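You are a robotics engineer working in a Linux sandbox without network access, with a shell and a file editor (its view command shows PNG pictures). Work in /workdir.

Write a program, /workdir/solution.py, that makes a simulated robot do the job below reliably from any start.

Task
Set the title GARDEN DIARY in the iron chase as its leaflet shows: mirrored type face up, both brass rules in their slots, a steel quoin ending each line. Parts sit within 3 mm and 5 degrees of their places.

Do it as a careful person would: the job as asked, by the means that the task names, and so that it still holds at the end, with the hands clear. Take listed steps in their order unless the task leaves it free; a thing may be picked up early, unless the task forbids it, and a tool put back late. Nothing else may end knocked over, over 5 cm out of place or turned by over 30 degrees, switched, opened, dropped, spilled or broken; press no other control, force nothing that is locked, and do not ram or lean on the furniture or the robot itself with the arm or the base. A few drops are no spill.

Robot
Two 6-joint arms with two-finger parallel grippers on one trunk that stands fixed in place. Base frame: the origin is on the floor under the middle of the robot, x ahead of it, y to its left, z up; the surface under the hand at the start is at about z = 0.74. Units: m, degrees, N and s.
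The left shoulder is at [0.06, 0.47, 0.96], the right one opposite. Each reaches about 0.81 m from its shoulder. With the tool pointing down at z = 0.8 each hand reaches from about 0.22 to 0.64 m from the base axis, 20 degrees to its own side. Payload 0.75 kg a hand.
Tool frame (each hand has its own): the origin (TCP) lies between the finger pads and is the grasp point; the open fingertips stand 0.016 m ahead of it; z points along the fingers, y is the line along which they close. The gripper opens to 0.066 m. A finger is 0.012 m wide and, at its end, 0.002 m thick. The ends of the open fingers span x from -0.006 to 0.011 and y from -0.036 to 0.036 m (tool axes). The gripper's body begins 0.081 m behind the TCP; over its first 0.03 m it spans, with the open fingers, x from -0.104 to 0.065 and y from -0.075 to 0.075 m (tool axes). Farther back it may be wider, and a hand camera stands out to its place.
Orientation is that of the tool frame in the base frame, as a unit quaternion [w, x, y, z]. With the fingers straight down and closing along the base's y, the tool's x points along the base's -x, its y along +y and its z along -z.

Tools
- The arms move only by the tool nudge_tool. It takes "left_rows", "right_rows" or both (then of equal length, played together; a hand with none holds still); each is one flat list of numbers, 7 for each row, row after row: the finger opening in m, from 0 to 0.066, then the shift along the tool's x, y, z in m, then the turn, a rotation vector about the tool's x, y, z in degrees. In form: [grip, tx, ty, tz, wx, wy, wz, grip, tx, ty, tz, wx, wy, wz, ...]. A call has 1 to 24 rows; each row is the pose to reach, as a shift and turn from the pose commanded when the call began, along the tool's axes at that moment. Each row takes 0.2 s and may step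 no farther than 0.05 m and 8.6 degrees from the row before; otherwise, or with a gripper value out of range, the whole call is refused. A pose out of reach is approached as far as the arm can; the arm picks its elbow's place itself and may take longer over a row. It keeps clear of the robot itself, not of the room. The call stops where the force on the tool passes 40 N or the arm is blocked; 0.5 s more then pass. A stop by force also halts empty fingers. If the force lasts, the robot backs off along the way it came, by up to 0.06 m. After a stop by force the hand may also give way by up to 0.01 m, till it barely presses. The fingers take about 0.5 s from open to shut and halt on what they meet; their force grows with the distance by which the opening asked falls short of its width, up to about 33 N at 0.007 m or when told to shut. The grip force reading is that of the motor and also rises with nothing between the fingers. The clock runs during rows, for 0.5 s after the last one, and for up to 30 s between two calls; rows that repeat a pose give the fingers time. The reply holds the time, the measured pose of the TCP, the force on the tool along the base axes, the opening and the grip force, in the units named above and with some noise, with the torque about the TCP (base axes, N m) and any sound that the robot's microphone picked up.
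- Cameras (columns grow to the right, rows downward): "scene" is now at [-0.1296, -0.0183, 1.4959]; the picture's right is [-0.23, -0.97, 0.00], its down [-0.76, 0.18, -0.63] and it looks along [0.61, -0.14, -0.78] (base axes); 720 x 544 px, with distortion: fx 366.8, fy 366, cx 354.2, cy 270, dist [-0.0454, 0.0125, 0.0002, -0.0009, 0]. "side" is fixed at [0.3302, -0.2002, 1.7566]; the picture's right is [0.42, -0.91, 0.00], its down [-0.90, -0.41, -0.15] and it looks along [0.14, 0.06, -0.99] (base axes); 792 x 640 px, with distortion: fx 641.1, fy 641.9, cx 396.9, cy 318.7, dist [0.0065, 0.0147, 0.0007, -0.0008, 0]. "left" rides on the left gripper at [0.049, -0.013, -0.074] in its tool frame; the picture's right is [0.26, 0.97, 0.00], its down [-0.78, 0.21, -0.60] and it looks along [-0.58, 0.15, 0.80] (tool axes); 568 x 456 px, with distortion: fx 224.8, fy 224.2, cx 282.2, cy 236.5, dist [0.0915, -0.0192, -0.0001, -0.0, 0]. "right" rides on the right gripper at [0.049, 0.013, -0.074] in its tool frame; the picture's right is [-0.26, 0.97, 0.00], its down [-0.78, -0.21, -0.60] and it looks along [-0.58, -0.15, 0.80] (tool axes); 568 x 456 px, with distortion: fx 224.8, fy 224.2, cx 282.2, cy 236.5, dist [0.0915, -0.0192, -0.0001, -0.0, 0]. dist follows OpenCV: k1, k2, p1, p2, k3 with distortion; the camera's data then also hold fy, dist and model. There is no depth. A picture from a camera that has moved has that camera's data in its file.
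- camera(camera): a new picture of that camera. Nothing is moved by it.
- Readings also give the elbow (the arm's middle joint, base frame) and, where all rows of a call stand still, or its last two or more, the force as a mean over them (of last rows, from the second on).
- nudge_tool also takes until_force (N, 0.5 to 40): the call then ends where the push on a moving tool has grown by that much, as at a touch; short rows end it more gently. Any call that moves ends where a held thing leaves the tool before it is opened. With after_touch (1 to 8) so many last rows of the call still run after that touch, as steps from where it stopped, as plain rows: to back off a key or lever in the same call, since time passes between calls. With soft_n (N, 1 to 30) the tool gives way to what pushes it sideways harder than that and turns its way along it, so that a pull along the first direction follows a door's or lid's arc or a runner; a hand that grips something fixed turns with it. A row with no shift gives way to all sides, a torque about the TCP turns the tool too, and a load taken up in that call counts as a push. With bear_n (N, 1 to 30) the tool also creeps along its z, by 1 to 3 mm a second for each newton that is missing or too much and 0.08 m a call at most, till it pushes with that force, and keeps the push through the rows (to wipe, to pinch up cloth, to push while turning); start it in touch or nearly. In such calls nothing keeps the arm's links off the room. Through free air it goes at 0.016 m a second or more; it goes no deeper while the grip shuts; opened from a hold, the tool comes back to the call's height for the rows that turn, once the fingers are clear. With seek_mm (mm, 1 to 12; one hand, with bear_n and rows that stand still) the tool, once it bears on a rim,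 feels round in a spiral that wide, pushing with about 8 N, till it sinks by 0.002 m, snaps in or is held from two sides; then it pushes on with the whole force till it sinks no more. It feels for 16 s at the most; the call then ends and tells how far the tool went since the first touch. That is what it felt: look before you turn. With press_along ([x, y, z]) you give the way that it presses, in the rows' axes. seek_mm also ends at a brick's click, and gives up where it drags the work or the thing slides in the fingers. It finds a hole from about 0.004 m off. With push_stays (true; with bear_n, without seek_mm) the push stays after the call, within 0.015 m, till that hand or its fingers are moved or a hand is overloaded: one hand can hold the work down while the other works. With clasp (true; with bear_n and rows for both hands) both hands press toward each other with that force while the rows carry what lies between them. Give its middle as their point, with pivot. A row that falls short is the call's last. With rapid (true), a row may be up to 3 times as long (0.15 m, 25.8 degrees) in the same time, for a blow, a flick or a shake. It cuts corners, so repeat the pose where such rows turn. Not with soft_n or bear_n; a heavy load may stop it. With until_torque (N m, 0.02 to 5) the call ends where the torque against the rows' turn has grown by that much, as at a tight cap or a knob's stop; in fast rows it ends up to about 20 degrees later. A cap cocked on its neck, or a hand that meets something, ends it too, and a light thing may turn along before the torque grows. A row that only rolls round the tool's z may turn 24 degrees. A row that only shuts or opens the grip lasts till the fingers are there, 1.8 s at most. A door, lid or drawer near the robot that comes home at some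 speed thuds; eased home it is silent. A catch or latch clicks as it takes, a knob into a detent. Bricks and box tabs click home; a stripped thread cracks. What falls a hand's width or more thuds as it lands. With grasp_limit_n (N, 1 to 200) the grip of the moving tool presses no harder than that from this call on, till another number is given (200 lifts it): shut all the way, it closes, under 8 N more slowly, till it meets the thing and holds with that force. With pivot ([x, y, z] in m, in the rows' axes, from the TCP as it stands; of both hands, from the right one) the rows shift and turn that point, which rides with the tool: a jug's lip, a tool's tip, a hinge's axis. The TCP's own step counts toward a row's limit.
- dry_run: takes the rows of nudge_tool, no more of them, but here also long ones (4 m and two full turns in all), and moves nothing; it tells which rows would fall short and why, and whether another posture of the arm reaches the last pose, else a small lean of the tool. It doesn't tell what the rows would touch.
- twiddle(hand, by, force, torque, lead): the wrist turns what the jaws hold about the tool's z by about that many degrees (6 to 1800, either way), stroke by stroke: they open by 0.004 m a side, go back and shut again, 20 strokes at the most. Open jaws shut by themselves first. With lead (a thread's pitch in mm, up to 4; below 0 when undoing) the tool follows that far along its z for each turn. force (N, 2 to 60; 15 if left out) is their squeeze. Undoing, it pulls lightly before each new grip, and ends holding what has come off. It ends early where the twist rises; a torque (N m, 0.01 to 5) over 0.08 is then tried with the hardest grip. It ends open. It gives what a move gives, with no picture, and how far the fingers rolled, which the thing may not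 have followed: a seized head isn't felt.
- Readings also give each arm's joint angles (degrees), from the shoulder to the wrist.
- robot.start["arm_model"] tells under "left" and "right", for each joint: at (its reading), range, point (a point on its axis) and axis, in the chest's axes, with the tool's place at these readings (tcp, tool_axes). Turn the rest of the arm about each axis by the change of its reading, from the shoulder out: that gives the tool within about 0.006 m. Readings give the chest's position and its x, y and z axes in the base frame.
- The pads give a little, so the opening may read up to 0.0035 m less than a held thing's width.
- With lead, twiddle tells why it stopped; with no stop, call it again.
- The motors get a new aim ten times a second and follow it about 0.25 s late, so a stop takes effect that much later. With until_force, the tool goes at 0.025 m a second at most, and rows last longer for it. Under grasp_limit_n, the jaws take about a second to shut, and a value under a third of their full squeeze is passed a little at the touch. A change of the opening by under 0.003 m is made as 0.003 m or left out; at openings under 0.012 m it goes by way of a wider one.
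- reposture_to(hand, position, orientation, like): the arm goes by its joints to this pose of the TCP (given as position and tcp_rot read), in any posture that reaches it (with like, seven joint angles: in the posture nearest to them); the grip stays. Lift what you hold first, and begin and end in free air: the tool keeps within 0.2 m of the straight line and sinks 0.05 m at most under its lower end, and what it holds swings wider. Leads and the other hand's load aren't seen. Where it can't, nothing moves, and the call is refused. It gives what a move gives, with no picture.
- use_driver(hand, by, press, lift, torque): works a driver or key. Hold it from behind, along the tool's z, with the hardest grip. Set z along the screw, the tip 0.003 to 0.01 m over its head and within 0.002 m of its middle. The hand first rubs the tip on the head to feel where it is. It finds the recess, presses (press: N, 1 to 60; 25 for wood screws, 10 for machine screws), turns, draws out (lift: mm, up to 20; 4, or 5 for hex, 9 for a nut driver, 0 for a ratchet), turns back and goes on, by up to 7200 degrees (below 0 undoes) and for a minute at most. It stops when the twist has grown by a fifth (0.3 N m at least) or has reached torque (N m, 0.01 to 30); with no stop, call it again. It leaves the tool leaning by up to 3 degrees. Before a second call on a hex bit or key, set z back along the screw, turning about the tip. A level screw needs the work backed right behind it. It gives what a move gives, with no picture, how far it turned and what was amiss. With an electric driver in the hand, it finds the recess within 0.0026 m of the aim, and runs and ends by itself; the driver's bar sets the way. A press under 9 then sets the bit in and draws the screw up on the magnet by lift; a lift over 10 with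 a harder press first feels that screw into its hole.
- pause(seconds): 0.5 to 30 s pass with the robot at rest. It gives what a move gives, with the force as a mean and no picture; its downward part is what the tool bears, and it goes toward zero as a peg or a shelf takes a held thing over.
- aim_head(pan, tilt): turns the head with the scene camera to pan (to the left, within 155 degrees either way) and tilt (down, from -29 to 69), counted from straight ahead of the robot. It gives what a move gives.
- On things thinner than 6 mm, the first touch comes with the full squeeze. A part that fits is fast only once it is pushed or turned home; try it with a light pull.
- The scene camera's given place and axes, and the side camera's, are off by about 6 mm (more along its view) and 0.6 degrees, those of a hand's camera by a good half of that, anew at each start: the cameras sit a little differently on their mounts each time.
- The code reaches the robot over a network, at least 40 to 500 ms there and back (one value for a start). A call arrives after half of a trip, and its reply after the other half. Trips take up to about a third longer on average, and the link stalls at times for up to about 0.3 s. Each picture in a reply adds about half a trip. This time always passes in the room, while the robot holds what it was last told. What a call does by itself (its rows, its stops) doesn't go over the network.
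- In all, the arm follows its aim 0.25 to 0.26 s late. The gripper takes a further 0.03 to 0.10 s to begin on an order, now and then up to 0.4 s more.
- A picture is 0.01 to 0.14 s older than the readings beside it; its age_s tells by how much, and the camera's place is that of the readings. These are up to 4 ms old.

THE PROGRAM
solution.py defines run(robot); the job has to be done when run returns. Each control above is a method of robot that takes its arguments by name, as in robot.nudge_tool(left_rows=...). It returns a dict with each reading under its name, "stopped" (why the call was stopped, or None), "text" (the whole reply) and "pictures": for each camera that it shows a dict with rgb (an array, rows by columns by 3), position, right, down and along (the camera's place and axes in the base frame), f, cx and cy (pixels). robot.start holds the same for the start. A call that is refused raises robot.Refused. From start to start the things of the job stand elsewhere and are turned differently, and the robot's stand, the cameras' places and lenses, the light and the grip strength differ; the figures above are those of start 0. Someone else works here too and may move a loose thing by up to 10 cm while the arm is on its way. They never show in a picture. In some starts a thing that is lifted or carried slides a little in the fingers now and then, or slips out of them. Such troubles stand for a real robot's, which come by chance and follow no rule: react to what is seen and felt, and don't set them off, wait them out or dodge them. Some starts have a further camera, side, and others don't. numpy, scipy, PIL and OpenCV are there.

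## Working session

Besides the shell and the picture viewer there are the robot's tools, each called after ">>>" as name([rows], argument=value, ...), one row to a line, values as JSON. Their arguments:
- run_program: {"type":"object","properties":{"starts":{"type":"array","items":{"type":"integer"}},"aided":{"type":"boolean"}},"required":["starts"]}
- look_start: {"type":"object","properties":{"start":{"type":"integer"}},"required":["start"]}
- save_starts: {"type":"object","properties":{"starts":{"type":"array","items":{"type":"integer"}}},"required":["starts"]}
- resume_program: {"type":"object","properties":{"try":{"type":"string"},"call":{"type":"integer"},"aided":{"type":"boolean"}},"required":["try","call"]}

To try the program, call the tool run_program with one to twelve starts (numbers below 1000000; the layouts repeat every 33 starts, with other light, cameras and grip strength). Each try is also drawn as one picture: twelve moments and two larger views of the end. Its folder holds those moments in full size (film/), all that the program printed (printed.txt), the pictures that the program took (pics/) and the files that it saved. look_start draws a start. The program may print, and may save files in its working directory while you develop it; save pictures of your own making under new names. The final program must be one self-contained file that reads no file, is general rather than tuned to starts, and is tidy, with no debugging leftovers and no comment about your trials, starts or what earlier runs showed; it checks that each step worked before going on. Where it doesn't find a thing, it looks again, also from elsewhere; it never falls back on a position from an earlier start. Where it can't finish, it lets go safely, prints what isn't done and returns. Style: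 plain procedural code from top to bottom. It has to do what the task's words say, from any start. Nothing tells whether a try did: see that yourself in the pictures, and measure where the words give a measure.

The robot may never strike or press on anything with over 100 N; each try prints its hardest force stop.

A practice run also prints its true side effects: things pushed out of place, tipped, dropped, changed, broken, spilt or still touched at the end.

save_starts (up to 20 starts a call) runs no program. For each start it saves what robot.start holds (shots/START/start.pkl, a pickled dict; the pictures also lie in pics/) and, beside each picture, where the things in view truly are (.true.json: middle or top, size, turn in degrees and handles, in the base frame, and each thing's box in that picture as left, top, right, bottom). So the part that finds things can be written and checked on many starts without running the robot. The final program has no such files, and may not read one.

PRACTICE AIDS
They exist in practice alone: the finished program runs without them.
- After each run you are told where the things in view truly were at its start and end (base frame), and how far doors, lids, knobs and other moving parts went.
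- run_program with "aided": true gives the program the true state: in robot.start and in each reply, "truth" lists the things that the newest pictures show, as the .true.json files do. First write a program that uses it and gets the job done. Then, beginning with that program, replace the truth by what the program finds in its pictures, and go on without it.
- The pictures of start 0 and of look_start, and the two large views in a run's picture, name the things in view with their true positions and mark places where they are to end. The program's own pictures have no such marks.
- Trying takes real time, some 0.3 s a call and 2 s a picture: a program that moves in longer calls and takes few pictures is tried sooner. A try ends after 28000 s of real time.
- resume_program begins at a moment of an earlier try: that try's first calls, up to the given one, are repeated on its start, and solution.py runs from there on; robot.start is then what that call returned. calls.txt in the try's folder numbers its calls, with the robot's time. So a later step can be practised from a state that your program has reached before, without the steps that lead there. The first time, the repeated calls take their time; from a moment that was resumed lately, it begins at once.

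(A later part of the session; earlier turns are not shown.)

```bash
cd /workdir && ls -la . src dev && wc -l src/*
```

```text
.:
total 104
drwxr-xr-x  9 agent agent  4096 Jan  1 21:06 .
drwxr-xr-x 22 root  root   4096 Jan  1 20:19 ..
-rwxr-xr-x  1 agent agent   413 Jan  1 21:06 build.sh
drwxr-xr-x  3 agent agent  4096 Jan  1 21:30 dev
drwxr-xr-x  2 agent agent  4096 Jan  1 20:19 pics
drwxr-xr-x 15 agent agent  4096 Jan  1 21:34 runs
drwxr-xr-x 35 agent agent  4096 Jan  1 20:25 shots
-rw-r--r--  1 agent agent 60836 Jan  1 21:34 solution.py
drwxr-xr-x  2 agent agent  4096 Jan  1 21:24 src
drwxr-xr-x  3 agent agent  4096 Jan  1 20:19 start0
drwxr-xr-x  2 agent agent  4096 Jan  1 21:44 tmp

dev:
total 60
drwxr-xr-x 3 agent agent 4096 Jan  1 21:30 .
drwxr-xr-x 9 agent agent 4096 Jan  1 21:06 ..
drwxr-xr-x 2 agent agent 4096 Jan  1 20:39 __pycache__
-rw-r--r-- 1 agent agent  507 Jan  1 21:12 embed.py
-rw-r--r-- 1 agent agent 4942 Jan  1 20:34 fit.py
-rw-r--r-- 1 agent agent 4532 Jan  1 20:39 kin.py
-rw-r--r-- 1 agent agent  260 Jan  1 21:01 load.py
-rw-r--r-- 1 agent agent  765 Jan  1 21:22 logs.py
-rw-r--r-- 1 agent agent  706 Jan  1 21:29 pics.py
-rw-r--r-- 1 agent agent  819 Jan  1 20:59 plot.py
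-rw-r--r-- 1 agent agent 3055 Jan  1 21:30 tail.py
-rw-r--r-- 1 agent agent 1907 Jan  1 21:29 tr.py
-rw-r--r-- 1 agent agent  991 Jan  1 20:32 vis.py

src:
total 88
drwxr-xr-x 2 agent agent  4096 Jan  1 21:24 .
drwxr-xr-x 9 agent agent  4096 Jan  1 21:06 ..
-rw-r--r-- 1 agent agent  5047 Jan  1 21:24 00_head.py
-rw-r--r-- 1 agent agent  2598 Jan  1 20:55 10_geometry.py
-rw-r--r-- 1 agent agent  8201 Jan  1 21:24 20_models.py
-rw-r--r-- 1 agent agent  5345 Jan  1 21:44 30_find.py
-rw-r--r-- 1 agent agent 12791 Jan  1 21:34 40_arm.py
-rw-r--r-- 1 agent agent  7571 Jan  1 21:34 50_survey.py
-rw-r--r-- 1 agent agent  6123 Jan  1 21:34 60_handling.py
-rw-r--r-- 1 agent agent  5843 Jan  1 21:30 70_chase.py
-rw-r--r-- 1 agent agent  2834 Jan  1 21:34 80_setting.py
-rw-r--r-- 1 agent agent  1531 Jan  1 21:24 90_run.py
   75 src/00_head.py
   90 src/10_geometry.py
  156 src/20_models.py
  104 src/30_find.py
  271 src/40_arm.py
  142 src/50_survey.py
  127 src/60_handling.py
  113 src/70_chase.py
   52 src/80_setting.py
   39 src/90_run.py
 1169 total
```

```bash
cd /workdir && cat src/00_head.py src/10_geometry.py src/20_models.py
```

```text
"""Sets the title GARDEN DIARY in the iron chase: mirrored type, two brass rules and two steel quoins.

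The head camera finds the chase and the trays. Each arm calibrates itself on the type that its own camera sees.
The right hand draws the chase into its reach and sets every part; what it cannot reach, a hand first brings to a
clear spot on the table. Lengths are in metres and angles in degrees, except joint angles and twists (radians).
"""
import functools

import cv2
import numpy as np
from scipy.ndimage import gaussian_filter1d, maximum_filter
from scipy.optimize import least_squares
from scipy.spatial.transform import Rotation

# The title as the leaflet shows it. Mirrored type runs from the right end of a line to the left.
LINES = (("G", "A", "R", "D", "E", "N", "quoin"), ("leaf", "D", "I", "A", "R", "Y", "leaf", "quoin"))

# The parts' bodies (along the line, across it, height) and the outlines of their reliefs in tenths of a millimetre.
WIDTHS = {"G": 0.0244, "A": 0.0275, "R": 0.0199, "D": 0.0229, "E": 0.0183, "N": 0.0261, "I": 0.0129, "Y": 0.0215,
          "leaf": 0.0170, "quoin": 0.0220}
SIZE = {**{kind: (width, 0.032, 0.0206) for kind, width in WIDTHS.items()}, "rule": (0.150, 0.008, 0.0206)}
EITHER_WAY = ("N", "I", "leaf", "quoin", "rule")   # these look the same after a half turn
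RELIEF = 0.0024
GLYPHS = {
    "G": "-84 121 -59 131 -25 139 24 137 65 121 94 89 110 42 113 -19 100 -75 77 -107 51 -127 13 -137 -40 -135 -91 "
         "-121 -92 -35 -111 -26 -110 -11 -15 -11 -15 -26 -41 -33 -40 -109 -19 -115 6 -114 28 -105 45 -83 59 -42 60 "
         "23 51 70 31 104 -5 115 -42 109 -66 93 -69 61 -85 58",
    "A": "-26 138 26 138 109 -113 126 -122 126 -137 54 -137 57 -122 84 -115 63 -48 -25 -48 -47 -115 -23 -122 -20 "
         "-137 -127 -137 -127 -123 -109 -115 / 17 87 57 -23 -18 -23",
    "R": "-15 137 87 137 89 121 69 111 69 -113 87 -122 88 -137 8 -137 11 -121 30 -115 29 -21 10 -25 -34 -137 -89 "
         "-137 -86 -121 -69 -114 -29 -19 -52 8 -60 47 -58 88 -45 118 / 30 113 29 1 -5 5 -19 28 -20 86 -8 109",
    "D": "-17 137 101 137 103 122 78 110 78 -113 101 -121 103 -136 -23 -137 -58 -123 -84 -97 -101 -43 -103 32 -91 "
         "82 -75 106 -52 126 / 29 113 29 -113 -13 -113 -34 -99 -47 -69 -51 -18 -50 34 -44 65 -33 89 -11 108",
    "E": "-70 138 80 138 79 121 59 112 59 -113 79 -122 81 -138 -78 -137 -81 -60 -69 -61 -58 -112 15 -113 16 -10 "
         "-27 -10 -34 -39 -46 -41 -46 44 -34 44 -28 16 16 15 15 112 -50 111 -58 67 -70 67",
    "N": "-117 137 -37 136 -39 120 -68 112 -67 -34 43 136 121 137 118 120 92 111 91 -115 117 -123 117 -138 38 -137 "
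         "42 -123 70 -115 69 75 -68 -135 -90 -139 -89 111 -117 121",
    "I": "-53 135 50 137 49 119 27 112 27 -116 49 -122 49 -137 -52 -137 -50 -122 -25 -114 -25 111 -50 120",
    "Y": "-97 139 -32 138 -35 122 -55 112 -16 5 23 112 1 121 0 139 93 140 96 122 77 113 21 -27 21 -112 48 -121 52 "
         "-137 -55 -138 -52 -121 -25 -113 -24 -27 -77 111 -97 123",
    "leaf": "0 133 47 70 67 -1 47 -74 0 -135 -46 -72 -64 0 -45 71",
}

# The chase: distances from its middle, and heights over the table.
OUTER, INNER = (0.0960, 0.0799), (0.0820, 0.0668)
CHANNEL, SLOT, SLOT_END = (0.01105, 0.0438), (0.0581, 0.0668), 0.0757
BED, STRIP, FRAME = 0.006, 0.0157, 0.016
TABLE, TABLE_EDGE = 0.74, 0.23
TRAY, TRAY_FLOOR, TRAY_RIM = (0.290, 0.228), 0.004, 0.011

# Rough colours, as (top, side) for the solids.
TABLE_COLOUR, TRAY_COLOUR = (195, 150, 90), (105, 68, 45)
BOXWOOD, INK, GREEN = ((200, 160, 95), (125, 92, 46)), ((70, 66, 62), (40, 35, 30)), ((70, 120, 55), (35, 60, 28))
STEEL, BRASS = ((190, 186, 180), (85, 60, 42)), ((175, 125, 32), (78, 42, 8))
IRON, FURNITURE = ((75, 72, 68), (26, 25, 23)), ((130, 82, 52), (50, 28, 14))
BED_COLOURS = ((185, 178, 160), (40, 40, 40))

# A finger in the tool's frame, y counted outward from the opening: five points round the outline of its end
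# (inner face, tip, back), and points that enclose the rest of it.
FINGER_END = np.array([[-10.0, 2.3, -10.0], [-1.05, -0.1, 15.6], [8.9, -0.1, 15.6], [8.9, 2.0, 15.6], [14.1, 12.8, -10.0]]) / 1000
FINGER_ROOT = np.array([[-34, 7, -75], [22, 6, -48], [22, 30, -48], [22, 30, -75], [22, 6, -75]]) / 1000
KNUCKLE = np.array([[x, y, z] for x in (-5, 29) for y in (5, 30) for z in (-42, -62)]) / 1000
PINCH = np.array([0.004, 0.0, 0.0156])   # the middle between the fingertips' edges
OPEN = 0.066

HANDS = ("right", "left")
PARK = {"right": (0.30, -0.50, 1.0), "left": (0.30, 0.45, 1.0)}    # out of the head camera's way
ASIDE = {"right": (0.36, -0.38, 0.88), "left": (0.34, 0.30, 0.92)}   # out of the other hand's way
CARRY = TABLE + 0.068   # height of the fingertips between two places
HOVER = 0.035           # how far over a grasp the hand takes its last look
GRIP_HEIGHT = 0.0132    # fingertips over the foot of a held part
DOWN = np.diag([-1.0, 1.0, -1.0, 1.0])   # fingers straight down, the camera on the robot's side

ARMS = {}    # for each hand: its model, its calibration and its present state
WORLD = {}   # the robot, and what is known of the table
# ---------------------------------------------------------------- geometry

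def turn(vector):
    """Rotation matrix of a rotation vector in radians."""
    return cv2.Rodrigues(np.array(vector, float))[0]


def about(axis, degrees):
    return turn(np.eye(3)["xyz".index(axis)] * np.radians(degrees))


def pose(rotation=np.eye(3), position=(0, 0, 0)):
    T = np.eye(4)
    T[:3, :3], T[:3, 3] = rotation, position
    return T


def shift(x=0.0, y=0.0, z=0.0):
    return pose(position=(x, y, z))


def spin(axis, degrees):
    return pose(about(axis, degrees))


def flat(x, y, z, yaw=0.0):
    return pose(about("z", yaw), (x, y, z))


def yaw_of(T):
    return np.degrees(np.arctan2(T[1, 0] - T[0, 1], T[0, 0] + T[1, 1]))


def lean_of(T):
    return np.degrees(np.arccos(np.clip(T[2, 2], -1, 1)))


def wrap(degrees, period=360.0):
    return (degrees + period / 2) % period - period / 2


def inverse(T):
    return pose(T[:3, :3].T, -T[:3, :3].T @ T[:3, 3])


def apply(T, points):
    return np.asarray(points) @ T[:3, :3].T + T[:3, 3]


def twist(T):
    """A pose as six numbers: its shift and its rotation vector."""
    return np.r_[T[:3, 3], Rotation.from_matrix(T[:3, :3]).as_rotvec()]


def untwist(six):
    return pose(turn(six[3:]), six[:3])


def apart(A, B):
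    """Distance between two poses, seen from above."""
    return np.linalg.norm(A[:2, 3] - B[:2, 3])


def squared_up(matrix):
    u, _, v = np.linalg.svd(matrix)
    return u @ v


def project(view, points):
    """Pixels of points that are given in the camera's frame."""
    depth = np.maximum(points[..., 2], 1e-4)
    x, y = points[..., 0] / depth, points[..., 1] / depth
    k1, k2, p1, p2, k3 = view["dist"]
    r2 = np.minimum(x * x + y * y, 3.5)
    scale = 1 + r2 * (k1 + r2 * (k2 + r2 * k3))
    return np.stack([view["f"] * (x * scale + 2 * p1 * x * y + p2 * (r2 + 2 * x * x)) + view["cx"],
                     view["fy"] * (y * scale + 2 * p2 * x * y + p1 * (r2 + 2 * y * y)) + view["cy"]], -1)


def rays(view, pixels):
    """Directions of pixels in the camera's frame."""
    lens = np.array([[view["f"], 0, view["cx"]], [0, view["fy"], view["cy"]], [0, 0, 1]])
    plane = cv2.undistortPointsIter(np.array(pixels, float).reshape(-1, 1, 2), lens, np.array(view["dist"], float),
                                    None, None, (cv2.TERM_CRITERIA_COUNT, 10, 0)).reshape(-1, 2)
    return np.c_[plane, np.ones(len(plane))]


def sample(image, pixels, outside=0):
    pixels = pixels.astype(np.float32)
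    return cv2.remap(image, pixels[..., 0], pixels[..., 1], cv2.INTER_LINEAR, borderValue=outside)
# ---------------------------------------------------------------- models of the things

def block(low, high, colours, relief=None):
    """A box with a top and a side colour; a relief is a box cut to the outline of a glyph."""
    low, high = np.array(low, float), np.array(high, float)
    return dict(T=shift(*(low + high) / 2), half=(high - low) / 2, colours=colours, relief=relief)


def placed(model, T):
    return [dict(box, T=T @ box["T"]) for box in model]


def glyph_outlines(kind):
    return [np.array(loop.split(), float).reshape(-1, 2) * 1e-4 for loop in GLYPHS[kind].split("/")]


@functools.cache
def glyph_stencil(kind):
    """The glyph as a picture of 0.1 mm pixels, indexed by [y, x], its middle at [200, 200]."""
    loops = [np.round(loop * 1e4 + 200).astype(np.int32) for loop in glyph_outlines(kind)]
    return cv2.fillPoly(np.zeros((401, 401), np.uint8), loops, 1)


def part_model(kind):
    """A part's frame has its origin in the middle of the foot, x along the line and y toward the glyph's head."""
    x, y, z = SIZE[kind]
    body = block([-x / 2, -y / 2, 0], [x / 2, y / 2, z], {"quoin": STEEL, "rule": BRASS}.get(kind, BOXWOOD))
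    if kind not in GLYPHS:
        return [body]
    return [body, block([-x / 2, -y / 2, z], [x / 2, y / 2, z + RELIEF], GREEN if kind == "leaf" else INK, kind)]


def chase_model():
    """The chase's frame has its origin on the table under its middle, x along the lines and y toward the first line."""
    model = [block([-INNER[0], -INNER[1], 0], [*INNER, BED], BED_COLOURS),
             block([-INNER[0], -CHANNEL[0], 0], [INNER[0], CHANNEL[0], STRIP], FURNITURE),
             block([INNER[0], -OUTER[1], 0], [*OUTER, FRAME], IRON),
             block([-INNER[0], INNER[1], 0], [INNER[0], OUTER[1], FRAME], IRON),
             block([-INNER[0], CHANNEL[1], 0], [INNER[0], SLOT[0], STRIP], FURNITURE),
             block([SLOT_END, SLOT[0], 0], [INNER[0], SLOT[1], STRIP], FURNITURE),
             block([-INNER[0], SLOT[0], 0], [-SLOT_END, SLOT[1], STRIP], FURNITURE)]
    return model + placed(model[2:], spin("z", 180))


def tray_model():
    return [block([-TRAY[0] / 2, -TRAY[1] / 2, 0], [TRAY[0] / 2, TRAY[1] / 2, TRAY_RIM], (TRAY_COLOUR, TRAY_COLOUR))]


def cast(eye, directions, model, ground):
    """The colours that rays from the eye meet in a model."""
    nearest = np.full(len(directions), np.inf)
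    colours = np.tile(np.array(ground, float), (len(directions), 1))
    for box in model:
        start, along = apply(inverse(box["T"]), eye), directions @ box["T"][:3, :3] + 1e-12
        middle, reach = -start / along, box["half"] / np.abs(along)
        entries = middle - reach
        entry, leave = entries.max(1), (middle + reach).min(1)
        hit = np.flatnonzero((entry < leave) & (entry > 0) & (entry < nearest))
        side = entries[hit, 2] < entry[hit]
        if box["relief"]:
            depths = np.linspace(entry[hit], leave[hit], 5)
            cells = np.round((start[:2] + depths[..., None] * along[hit, :2]) * 1e4).astype(int) + 200
            inside = glyph_stencil(box["relief"])[cells[..., 1], cells[..., 0]] > 0
            hit, side = hit[inside.any(0)], (side | ~inside[0])[inside.any(0)]
        nearest[hit] = entry[hit]
        colours[hit] = np.array(box["colours"], float)[side.astype(int)]
    return colours


def edge_points(model, spacing):
    """Points along all edges of a model, and the edges' directions there."""
    points, directions = [], []
    for box in model:
        x, y, z = box["half"]
        loops = glyph_outlines(box["relief"]) if box["relief"] else [np.array([[x, y], [-x, y], [-x, -y], [x, -y]])]
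        edges = [([*a, level], [*b, level]) for loop in loops for a, b in zip(loop, np.roll(loop, 1, 0)) for level in (z, -z)]
        if not box["relief"]:
            edges += [([*corner, z], [*corner, -z]) for corner in loops[0]]
        for a, b in apply(box["T"], np.array(edges)):
            length = np.linalg.norm(b - a)
            count = int(length / spacing + 0.3)
            points += [a + (b - a) * (i + 0.5) / count for i in range(count)]
            directions += [(b - a) / length] * count
    return np.array(points), np.array(directions)


# ---------------------------------------------------------------- fitting a model to a picture

PROFILE = 3.0   # pixels on each side of an edge that are compared


def match_edges(view, T, edges, scene, ground, reach):
    """Finds a model's visible edges within reach pixels of where the pose T (in the camera's frame) puts them.

    Returns the points found, their pixels, the edges' normals in the picture and how many points were sought."""
    points, directions = edges
    seen = apply(T, points)
    pixels = project(view, seen)
    along = project(view, apply(T, points + 1e-4 * directions)) - pixels
    along /= np.linalg.norm(along, axis=1, keepdims=True) + 1e-12
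    normals = np.c_[-along[:, 1], along[:, 0]]
    back = inverse(T)

    def across(keep, offsets):
        return pixels[keep, None] + np.asarray(offsets)[None, :, None] * normals[keep, None]

    def expected(keep, offsets):
        colours = cast(back[:3, 3], rays(view, across(keep, offsets)) @ back[:3, :3].T, scene, ground)
        return colours.reshape(len(keep), len(offsets), 3)

    keep = np.flatnonzero((seen[:, 2] > 0.02) & (np.hypot(seen[:, 0], seen[:, 1]) < 1.7 * seen[:, 2]))
    if len(keep):
        keep = keep[sample(view["open"], across(keep, [-PROFILE - 1, 0, PROFILE + 1])).min(1) > 0]
    if len(keep):
        keep = keep[np.ptp(expected(keep, [-0.35, 0.35]), axis=1).max(1) > 25]
    if not len(keep):
        return points[:0], pixels[:0], normals[:0], 0
    wanted = expected(keep, np.arange(-PROFILE - 2, PROFILE + 2.01, 0.25) + 1e-3)
    wanted = np.sqrt(gaussian_filter1d(wanted ** 2, 4.0, axis=1))[:, 8:-8:2].transpose(0, 2, 1)
    wanted -= wanted.mean(2, keepdims=True)
    line = across(keep, np.arange(-PROFILE - reach, PROFILE + reach + 0.01, 0.5))
    real = sum(sample(view["image"], line + side * along[keep, None]) for side in (-1, 0, 1)) / 3
    real = np.lib.stride_tricks.sliding_window_view(real, wanted.shape[2], axis=1)
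    real = real - real.mean(3, keepdims=True)
    strength = np.sqrt((wanted ** 2).sum((1, 2)))[:, None] + 1e-6
    score = np.einsum("kscw,kcw->ks", real, wanted) / strength / np.sqrt((real ** 2).sum((2, 3)) + (0.15 * strength) ** 2)
    best = score[:, 1:-1].argmax(1) + 1
    before, peak, after = (score[np.arange(len(keep)), best + i] for i in (-1, 0, 1))
    offset = (best + np.clip(0.5 * (before - after) / np.minimum(before - 2 * peak + after, -1e-9), -1, 1)) * 0.5 - reach
    good = (peak > 0.75) & (peak >= before) & (peak >= after)
    return points[keep][good], (pixels[keep] + offset[:, None] * normals[keep])[good], normals[keep][good], len(keep)


def fit_model(view, guess, model, leeway, reaches, around=(), ground=TABLE_COLOUR, spacing=0.0015):
    """Refines a model's pose in the camera's frame; leeway is how far the guess may be off, as a twist.

    Returns the pose, the share of the visible edges that agree, their number and the pose's information matrix."""
    edges, T = edge_points(model, spacing), guess
    prior = np.diag(1 / np.square(leeway))
    for reach in reaches:
        points, pixels, normals, sought = match_edges(view, T, edges, [*model, *around], ground, reach)
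        if len(points) < 8:
            return dict(T=guess, share=0.0, count=0, information=np.zeros((6, 6)))

        def misses(T):
            return ((project(view, apply(T, points)) - pixels) * normals).sum(1)

        for _ in range(5):
            miss = misses(T)
            slope = np.stack([(misses(T @ untwist(step)) - miss) / 1e-5 for step in np.eye(6) * 1e-5], 1)
            spread = max(0.6, 1.5 * np.median(np.abs(miss)))
            weight = 1 / (1 + (miss / spread) ** 2) ** 2 / spread ** 2
            information = slope.T @ (slope * weight[:, None])
            T = T @ untwist(-np.linalg.solve(information + prior, slope.T @ (weight * miss) + prior @ twist(inverse(guess) @ T)))
    count = int((np.abs(misses(T)) < 0.8).sum())
    return dict(T=T, share=count / sought, count=count, information=information)
```

```bash
cd /workdir && cat src/30_find.py src/40_arm.py
```

```text
# ---------------------------------------------------------------- finding things in a picture

def brightness(colours):
    return np.log(colours[..., 0] + 25)


def greyness(colours):
    """High on iron, steel and ink, low on wood."""
    return (colours[..., 2] + 8) / (colours[..., 0] + 8)


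def yellowness(colours):
    """High on brass."""
    return (colours[..., 1] - colours[..., 2]) / (colours[..., 1] + 15)


def grid(xs, ys, z):
    return np.stack([*np.meshgrid(xs, ys), np.full((len(ys), len(xs)), z)], -1)


def overhead(view, xs, ys, z):
    """A level plane as seen from straight above, indexed by [y, x], and where the picture shows it."""
    points = apply(inverse(view["T"]), grid(xs, ys, z))
    pixels = project(view, points)
    shown = (sample(view["open"], pixels) > 0) & (np.hypot(points[..., 0], points[..., 1]) < 1.7 * points[..., 2])
    return sample(view["image"], pixels), shown


@functools.cache
def templates(kind, step):
    """A thing from above at many turns: its feature, the turns, the patterns and the weights of their pixels."""
    if kind == "chase":
        model, feature, rim, turns = chase_model(), greyness, 0.012, np.arange(0, 180, 3.0)
    elif kind == "tray":
        model, feature, rim, turns = tray_model(), brightness, 0.024, np.arange(0, 180, 3.0)
    elif kind in GLYPHS:
        model, feature, rim, turns = part_model(kind), greyness, 0.002, np.arange(0, 360, 10.0)
    elif kind == "quoin":
        model, feature, rim, turns = part_model(kind), greyness, 0.006, np.arange(0, 180, 7.5)
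    else:
        model, feature, rim, turns = part_model(kind), yellowness, 0.010, np.arange(0, 180, 2.0)
    half = np.max([np.abs(box["T"][:2, 3]) + box["half"][:2] for box in model], 0) + rim
    radius = int(np.linalg.norm(half) / step) + 1
    fine = np.arange(-3 * radius, 3 * radius + 1) * step / 3
    points = grid(fine, fine, 0.0)
    colours = cast(np.array([0, 0, 10.0]), points.reshape(-1, 3) - [0, 0, 10.0], model, TABLE_COLOUR)
    weight = (np.abs(points[..., :2]) < half).all(-1).astype(np.float32)
    if kind == "chase":
        weight[(colours.reshape(points.shape) == BED_COLOURS[0]).all(-1) & (np.abs(points[..., 1]) < SLOT[0])] = 0
    pattern = feature(colours.reshape(points.shape)).astype(np.float32)
    both = cv2.GaussianBlur(np.dstack([pattern * weight, weight]), (0, 0), 1.6)
    cells = grid(fine[::3], fine[::3], 0.0)
    turned = np.array([sample(both, (cells @ about("z", yaw))[..., :2] * 3 / step + 3 * radius) for yaw in turns])
    weights = (turned[..., 1] > 0.75).reshape(len(turns), -1).astype(np.float32)
    patterns = (turned[..., 0] / np.maximum(turned[..., 1], 0.1)).reshape(len(turns), -1)
    patterns = (patterns - (patterns * weights).sum(1, keepdims=True) / weights.sum(1, keepdims=True)) * weights
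    return feature, turns, patterns / np.linalg.norm(patterns, axis=1, keepdims=True), weights


def scan(view, kinds, xs, ys, z, least):
    """Template search on a level plane. Returns the local best matches as (score, kind, x, y, yaw), best first."""
    step = round(xs[1] - xs[0], 5)
    colours, shown = overhead(view, xs, ys, z)
    matches = []
    if not shown.any():
        return matches
    for kind in kinds:
        feature, turns, patterns, weights = templates(kind, step)
        image = feature(colours)
        image = np.where(shown, image - np.median(image[shown]), 0).astype(np.float32)
        size = int(round(patterns.shape[1] ** 0.5))
        spread = cv2.blur(image ** 2, (size // 2, size // 2)) - cv2.blur(image, (size // 2, size // 2)) ** 2
        if kind in ("rule", "quoin"):
            worth = image > 0.18
        else:
            worth = spread > 0.06 ** 2 if kind in GLYPHS else shown
        rows, columns = np.nonzero(worth & shown)
        windows = np.lib.stride_tricks.sliding_window_view(np.pad(image, size // 2), (size, size))
        best, which = np.zeros(image.shape), np.zeros(image.shape, int)
        for first in range(0, len(rows), 1000):
            at = rows[first:first + 1000], columns[first:first + 1000]
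            patches = windows[at].reshape(len(at[0]), -1)
            area = weights.sum(1)
            variance = patches ** 2 @ weights.T - (patches @ weights.T) ** 2 / area
            score = patches @ patterns.T / np.sqrt(np.maximum(variance, 0) + area * 0.03 ** 2)
            best[at], which[at] = score.max(1), score.argmax(1)
        peaks = np.argwhere((best > least) & (best == maximum_filter(best, max(5, size // 3))))
        matches += [(best[i, j], kind, xs[j], ys[i], turns[which[i, j]]) for i, j in peaks]
    return sorted(matches, reverse=True)


def finger_points(points, side, opening):
    return (points + [0, opening / 2, 0]) * [1, side, 1]


def past_fingers(view, mount, opening, margin):
    """The pixels of a hand's camera that its fingers leave free."""
    free = np.ones(view["rgb"].shape[:2], np.uint8)
    for side in (-1, 1):
        for piece in (np.vstack([FINGER_END, FINGER_ROOT]), KNUCKLE):
            corners = apply(inverse(mount), finger_points(piece, side, opening))
            lines = np.linspace(corners[:, None], corners[None], 6).reshape(-1, 3)
            cv2.fillConvexPoly(free, cv2.convexHull(project(view, lines).round().astype(np.int32)), 0)
    return cv2.erode(free, np.ones((2 * margin + 1,) * 2, np.uint8), borderValue=0)
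# ---------------------------------------------------------------- the arms

JOINTS = [0, 1, 3, 4, 5, 6]   # the six real ones among the seven readings


def camera_pose(picture):
    return pose(squared_up(np.array([picture["right"], picture["down"], picture["along"]]).T), picture["position"])


def set_up_arm(start, hand):
    model = start["arm_model"][hand]
    chest = pose(squared_up(np.array(start["chest axes"]).T), start["chest position"])
    axes = np.array(model["axis"])[JOINTS] @ chest[:3, :3].T
    zero = np.radians(model["at"])[JOINTS]
    home = chest @ pose(squared_up(np.array(model["tool_axes"]).T), model["tcp"])
    mount = inverse(home) @ camera_pose(start["pictures"][hand])
    ARMS[hand] = dict(points=apply(chest, np.array(model["point"])[JOINTS]), zero=zero, home=home,
                      axes=axes / np.linalg.norm(axes, axis=1, keepdims=True), given_mount=mount,
                      mount=mount, offsets=np.zeros(6), sense=np.sign(axes[0, 2]), q=zero, aim=home,
                      opening=OPEN, gap=start[hand + "_finger_gap"])


def forward(arm, q):
    """The tool's pose at the joint angles q, and its Jacobian."""
    T, axes, points = np.eye(4), [], []
    for axis, point, angle in zip(arm["axes"], arm["points"], q - arm["zero"]):
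        axes.append(T[:3, :3] @ axis)
        points.append(apply(T, point))
        rotation = turn(axis * angle)
        T = T @ pose(rotation, point - rotation @ point)
    T = T @ arm["home"]
    return T, np.vstack([np.cross(axes, T[:3, 3] - np.array(points)).T, np.array(axes).T])


def backward(arm, T, q):
    """The joint angles near q that bring the tool to T, or as near as they can."""
    for _ in range(25):
        here, jacobian = forward(arm, q)
        miss = np.r_[T[:3, 3] - here[:3, 3], Rotation.from_matrix(T[:3, :3] @ here[:3, :3].T).as_rotvec()]
        if np.abs(miss).max() < 1e-6:
            break
        step = np.linalg.solve(jacobian.T @ jacobian + 1e-6 * np.eye(6), jacobian.T @ miss)
        q = q + step * min(1, 0.4 / np.abs(step).max())
        q[2] = max(q[2], 0.3)
    return q


def tool_pose(hand):
    """Where the tool truly is."""
    arm = ARMS[hand]
    return forward(arm, arm["q"] + arm["offsets"])[0]


def from_shoulder(hand, point):
    """Distance and bearing of a point from a shoulder, seen from above."""
    x, y = np.asarray(point)[:2] - ARMS[hand]["points"][0, :2]
    return np.hypot(x, y), np.degrees(np.arctan2(y, x))


def posture(hand, T):
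    """The joint readings at which the tool is truly at T, with the elbow up."""
    arm = ARMS[hand]
    bearing = from_shoulder(hand, T[:3, 3])[1]
    usual = [arm["sense"] * bearing, 35, 70, 0, 75, arm["sense"] * (bearing - yaw_of(T @ DOWN))]
    q = backward(arm, T, np.radians(usual)) - arm["offsets"]
    q[5] = wrap(q[5], 2 * np.pi)
    return q


def reachable(hand, T, spare=0.0):
    """Whether the arm takes this pose well inside its joints' ranges; spare is a further margin in degrees."""
    arm = ARMS[hand]
    if from_shoulder(hand, T[:3, 3] - 0.2 * T[:3, 2])[0] > 0.61:
        return False
    q = posture(hand, T)
    met = np.linalg.norm(forward(arm, q + arm["offsets"])[0][:3, 3] - T[:3, 3]) < 1e-3
    _, shoulder, elbow, twisted, bent, rolled = np.degrees(q)
    return bool(met and shoulder < 67 - spare and 34 + 2 * spare < elbow < 150 and abs(twisted) < 100
                and 15 < bent < 122 and abs(rolled) < 171 - 2 * spare)


def lag_limits(hand, q):
    """How far the joints rest from their aims: after turning forward, and after turning back."""
    reach = from_shoulder(hand, forward(ARMS[hand], q)[0][:3, 3])[0]
    return np.radians([[-0.18, 0.35, -0.3, -0.2, -0.25, -0.25], [0.18, 0.4 + 3.3 * reach, 0.45, 0.2, 0.25, 0.3]])


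def take_readings(reply):
    for hand, arm in ARMS.items():
        w, x, y, z = reply[hand + "_tcp_rot"]
        read = pose(Rotation.from_quat([x, y, z, w]).as_matrix(), reply[hand + "_position"])
        arm["q"] = backward(arm, read, np.radians(reply[hand + "_joint angles"])[JOINTS])
        arm["gap"] = reply[hand + "_finger_gap"]


def send(hand, aims):
    """Plays the motors' aims as rows. Returns whether all of them ran."""
    arm = ARMS[hand]
    steps, last = [], arm["aim"]
    for aim in aims:
        step = twist(inverse(last) @ aim)
        count = int(max(np.linalg.norm(step[:3]) / 0.048, np.linalg.norm(step[3:]) / np.radians(8.2))) + 1
        steps += [last @ untwist(step * (i + 1) / count) for i in range(count)]
        last = aim
    for first in range(0, len(steps), 20):
        chunk = steps[first:first + 20]
        rows = [[arm["opening"], *twist(inverse(arm["aim"]) @ aim) * np.repeat([1, 180 / np.pi], 3)] for aim in chunk]
        reply = WORLD["robot"].nudge_tool(**{hand + "_rows": np.ravel(rows).tolist()})
        take_readings(reply)
        arm["aim"] = chunk[-1]
        if reply["stopped"] or "short by" in reply["text"]:
            arm["aim"] = forward(arm, arm["q"])[0]
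            return False
    return True


def line_to(hand, begin, target, stride):
    """Postures along a straight line from the posture begin to a true pose. What is held upright stays upright."""
    arm, end = ARMS[hand], posture(hand, target)
    origin = forward(arm, begin + arm["offsets"])[0]
    swing = arm["sense"] * np.degrees(end[0] - begin[0] - end[5] + begin[5])
    swing += wrap(yaw_of(target @ inverse(origin)) - swing)
    rest = twist(target @ inverse(spin("z", swing) @ origin))[3:]
    way = target[:3, 3] - origin[:3, 3]
    count = int(max(np.linalg.norm(way) / stride, (abs(swing) + np.degrees(np.linalg.norm(rest))) / 7.6)) + 1
    return [backward(arm, pose(turn(share * rest) @ about("z", share * swing) @ origin[:3, :3], origin[:3, 3] + share * way),
                     begin + share * (end - begin) + arm["offsets"]) - arm["offsets"]
            for share in np.arange(1, count + 1) / count]


def move(hand, *targets, opening=None, stride=0.035, dwell=0):
    """Takes the tool through the true poses given, leading each joint by its friction. Returns whether it ran on."""
    arm = ARMS[hand]
    if opening is not None:
        arm["opening"] = float(np.clip(opening, 0, OPEN))
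    path = [arm["q"]]
    for target in targets:
        path += line_to(hand, path[-1], target, stride)
    led = np.ptp(path, axis=0) > np.radians(0.1)
    lag, aims = arm["q"] - backward(arm, arm["aim"], arm["q"]), []
    for before, q in zip(path, path[1:]):
        lag = np.clip(lag - 25 * (q - before) * led, *lag_limits(hand, q))
        aims.append(forward(arm, q - lag)[0])
    aims = aims or [arm["aim"]]
    return send(hand, aims + aims[-1:] * dwell)


def off_by(hand, T):
    """How far the tool is from a pose, a degree counted as 1.2 mm."""
    miss = twist(inverse(T) @ tool_pose(hand))
    return max(np.linalg.norm(miss[:3]), 0.07 * np.linalg.norm(miss[3:]))


def learn_aim(hand, T):
    """After a move through free air to T: what it missed by tells where the motors truly aim."""
    arm = ARMS[hand]
    miss = arm["q"] - posture(hand, T)
    arm["aim"] = forward(arm, backward(arm, arm["aim"], arm["q"]) + miss - 0.4 * np.clip(miss, -0.01, 0.01))[0]


def settle(hand, T, tolerance):
    """Brings the tool to rest at T, each time from above, so that friction acts alike. Returns whether it is there."""
    for _ in range(5):
        if not move(hand, *(shift(z=z) @ T for z in (0.02, 0.02, 0.015, 0.01, 0.006, 0.003, 0))) or off_by(hand, T) > 0.006:
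            return False
        learn_aim(hand, T)
        if off_by(hand, T) < tolerance:
            break
    return off_by(hand, T) < 2 * tolerance


def lifted(T):
    """A pose raised, if need be, to the height at which the fingers pass over everything on the table."""
    return shift(z=max(0, CARRY - apply(T, PINCH)[2])) @ T


def travel(hand, T, opening=None):
    """Goes up, over and down to a pose in free air. Returns whether it got there."""
    for _ in range(3):
        up, over = lifted(tool_pose(hand)), lifted(T)
        if not move(hand, up, up, over, over, T, opening=opening, dwell=1):
            return False
        learn_aim(hand, T)
        if off_by(hand, T) < 0.012:
            return True
    return False


def park(hand, place=PARK):
    travel(hand, shift(*place[hand]) @ DOWN)


# ---------------------------------------------------------------- the cameras

def look(camera):
    """A new picture, with the camera's best known pose T and the pixels that show the room."""
    view = dict(WORLD["robot"].camera(camera=camera)["pictures"][camera], camera=camera)
    view["image"] = view["rgb"].astype(np.float32)
    if camera in ARMS:
        arm = ARMS[camera]
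        arm["q"] = view["q"] = backward(arm, camera_pose(view) @ inverse(arm["given_mount"]), arm["q"])
        view["gap"] = arm["gap"]
        return aligned(view)
    return dict(view, T=camera_pose(view), open=np.ones(view["rgb"].shape[:2], np.uint8))


def aligned(view):
    """A hand's picture under the arm's present calibration."""
    arm = ARMS[view["camera"]]
    return dict(view, T=forward(arm, view["q"] + arm["offsets"])[0] @ arm["mount"],
                open=past_fingers(view, arm["mount"], view["gap"], 2))


def measure_mount(views):
    """Finds the camera's place on its hand from the outline of the fingers. Returns whether that outline was met."""
    arm, view = ARMS[views[0]["camera"]], views[0]
    light = np.log(cv2.GaussianBlur(np.max([v["image"].max(2) for v in views], 0), (0, 0), 0.7) + 40)
    points, ahead, inside = [], [], []
    for side in (-1, 1):
        corners = finger_points(FINGER_END, side, view["gap"])
        for a, b, shares in ((0, 1, np.linspace(0.05, 0.92, 10)), (1, 2, np.linspace(0.25, 0.75, 6)), (4, 3, np.linspace(0.3, 0.92, 10))):
            points += [corners[a] + share * (corners[b] - corners[a]) for share in shares]
            ahead += [corners[a] + (share + 0.01) * (corners[b] - corners[a]) for share in shares]
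            inside += [corners.mean(0)] * len(shares)

    def pixels(error, points):
        return project(view, apply(inverse(arm["given_mount"] @ untwist(error)), points))

    error, leeway = np.zeros(6), np.array([0.003, 0.003, 0.005, 0.005, 0.005, 0.005])
    for reach in (20, 12, 8, 5, 3):
        at = pixels(error, points)
        normals = (pixels(error, ahead) - at) @ [[0, 1], [-1, 0]]
        normals *= (np.sign(((at - pixels(error, inside)) * normals).sum(1)) / np.linalg.norm(normals, axis=1))[:, None]
        steps = np.arange(-reach, reach + 0.1, 0.25)
        slope = gaussian_filter1d(sample(light, at[:, None] + steps[None, :, None] * normals[:, None]), 2, axis=1, order=1)
        found = at + steps[slope.argmax(1), None] * normals
        error = least_squares(lambda e: np.r_[((pixels(e, points) - found) * normals).sum(1), e / leeway], error,
                              x_scale=leeway, loss="cauchy", f_scale=max(1, reach / 4)).x
    met = np.mean(np.abs(((pixels(error, points) - found) * normals).sum(1)) < 1) > 0.75
    if met:
        arm["mount"] = arm["given_mount"] @ untwist(error)
    return met


def calibrate(hand, sightings):
    """Fits the joints' zero errors so that each upright landmark stands at one place in all pictures.

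    A sighting is (view, fit, name of the landmark, height of its foot). Returns the typical miss in metres."""
    arm = ARMS[hand]
    names = sorted({name for _, _, name, _ in sightings})
    first = {name: view["T"] @ fit["T"] for view, fit, name, _ in sightings}
    floor = np.diag(np.square([0.0004] * 3 + [0.004] * 3))
    weights = [np.linalg.cholesky(np.linalg.inv(4 * np.linalg.inv(fit["information"] + np.eye(6)) + floor)).T
               for _, fit, _, _ in sightings]

    def misses(x):
        mount = arm["mount"] @ untwist(x[6:12])
        cameras = {id(view): view for view, _, _, _ in sightings}
        cameras = {key: forward(arm, view["q"] + x[:6])[0] @ mount for key, view in cameras.items()}
        places = dict(zip(names, x[12:].reshape(-1, 3)))
        return [twist(inverse(cameras[id(view)] @ fit["T"]) @ flat(*places[name][:2], z, np.degrees(places[name][2])))
                for view, fit, name, z in sightings]

    leeway = np.r_[np.radians([2.5] * 6), 0.0004, 0.0004, 0.0006, 0.004, 0.004, 0.004]
    x = np.r_[arm["offsets"], np.zeros(6), np.ravel([[*first[name][:2, 3], np.radians(yaw_of(first[name]))] for name in names])]
    for loss in ("soft_l1", "cauchy"):
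        x = least_squares(lambda x: np.r_[np.ravel([w @ m for w, m in zip(weights, misses(x))]), x[:12] / leeway], x,
                          loss=loss, f_scale=2.0, x_scale="jac", max_nfev=30).x
    typical = np.median(np.linalg.norm(np.array(misses(x))[:, :2], axis=1))
    arm["offsets"], arm["mount"] = x[:6], arm["mount"] @ untwist(x[6:12])
    return typical
```

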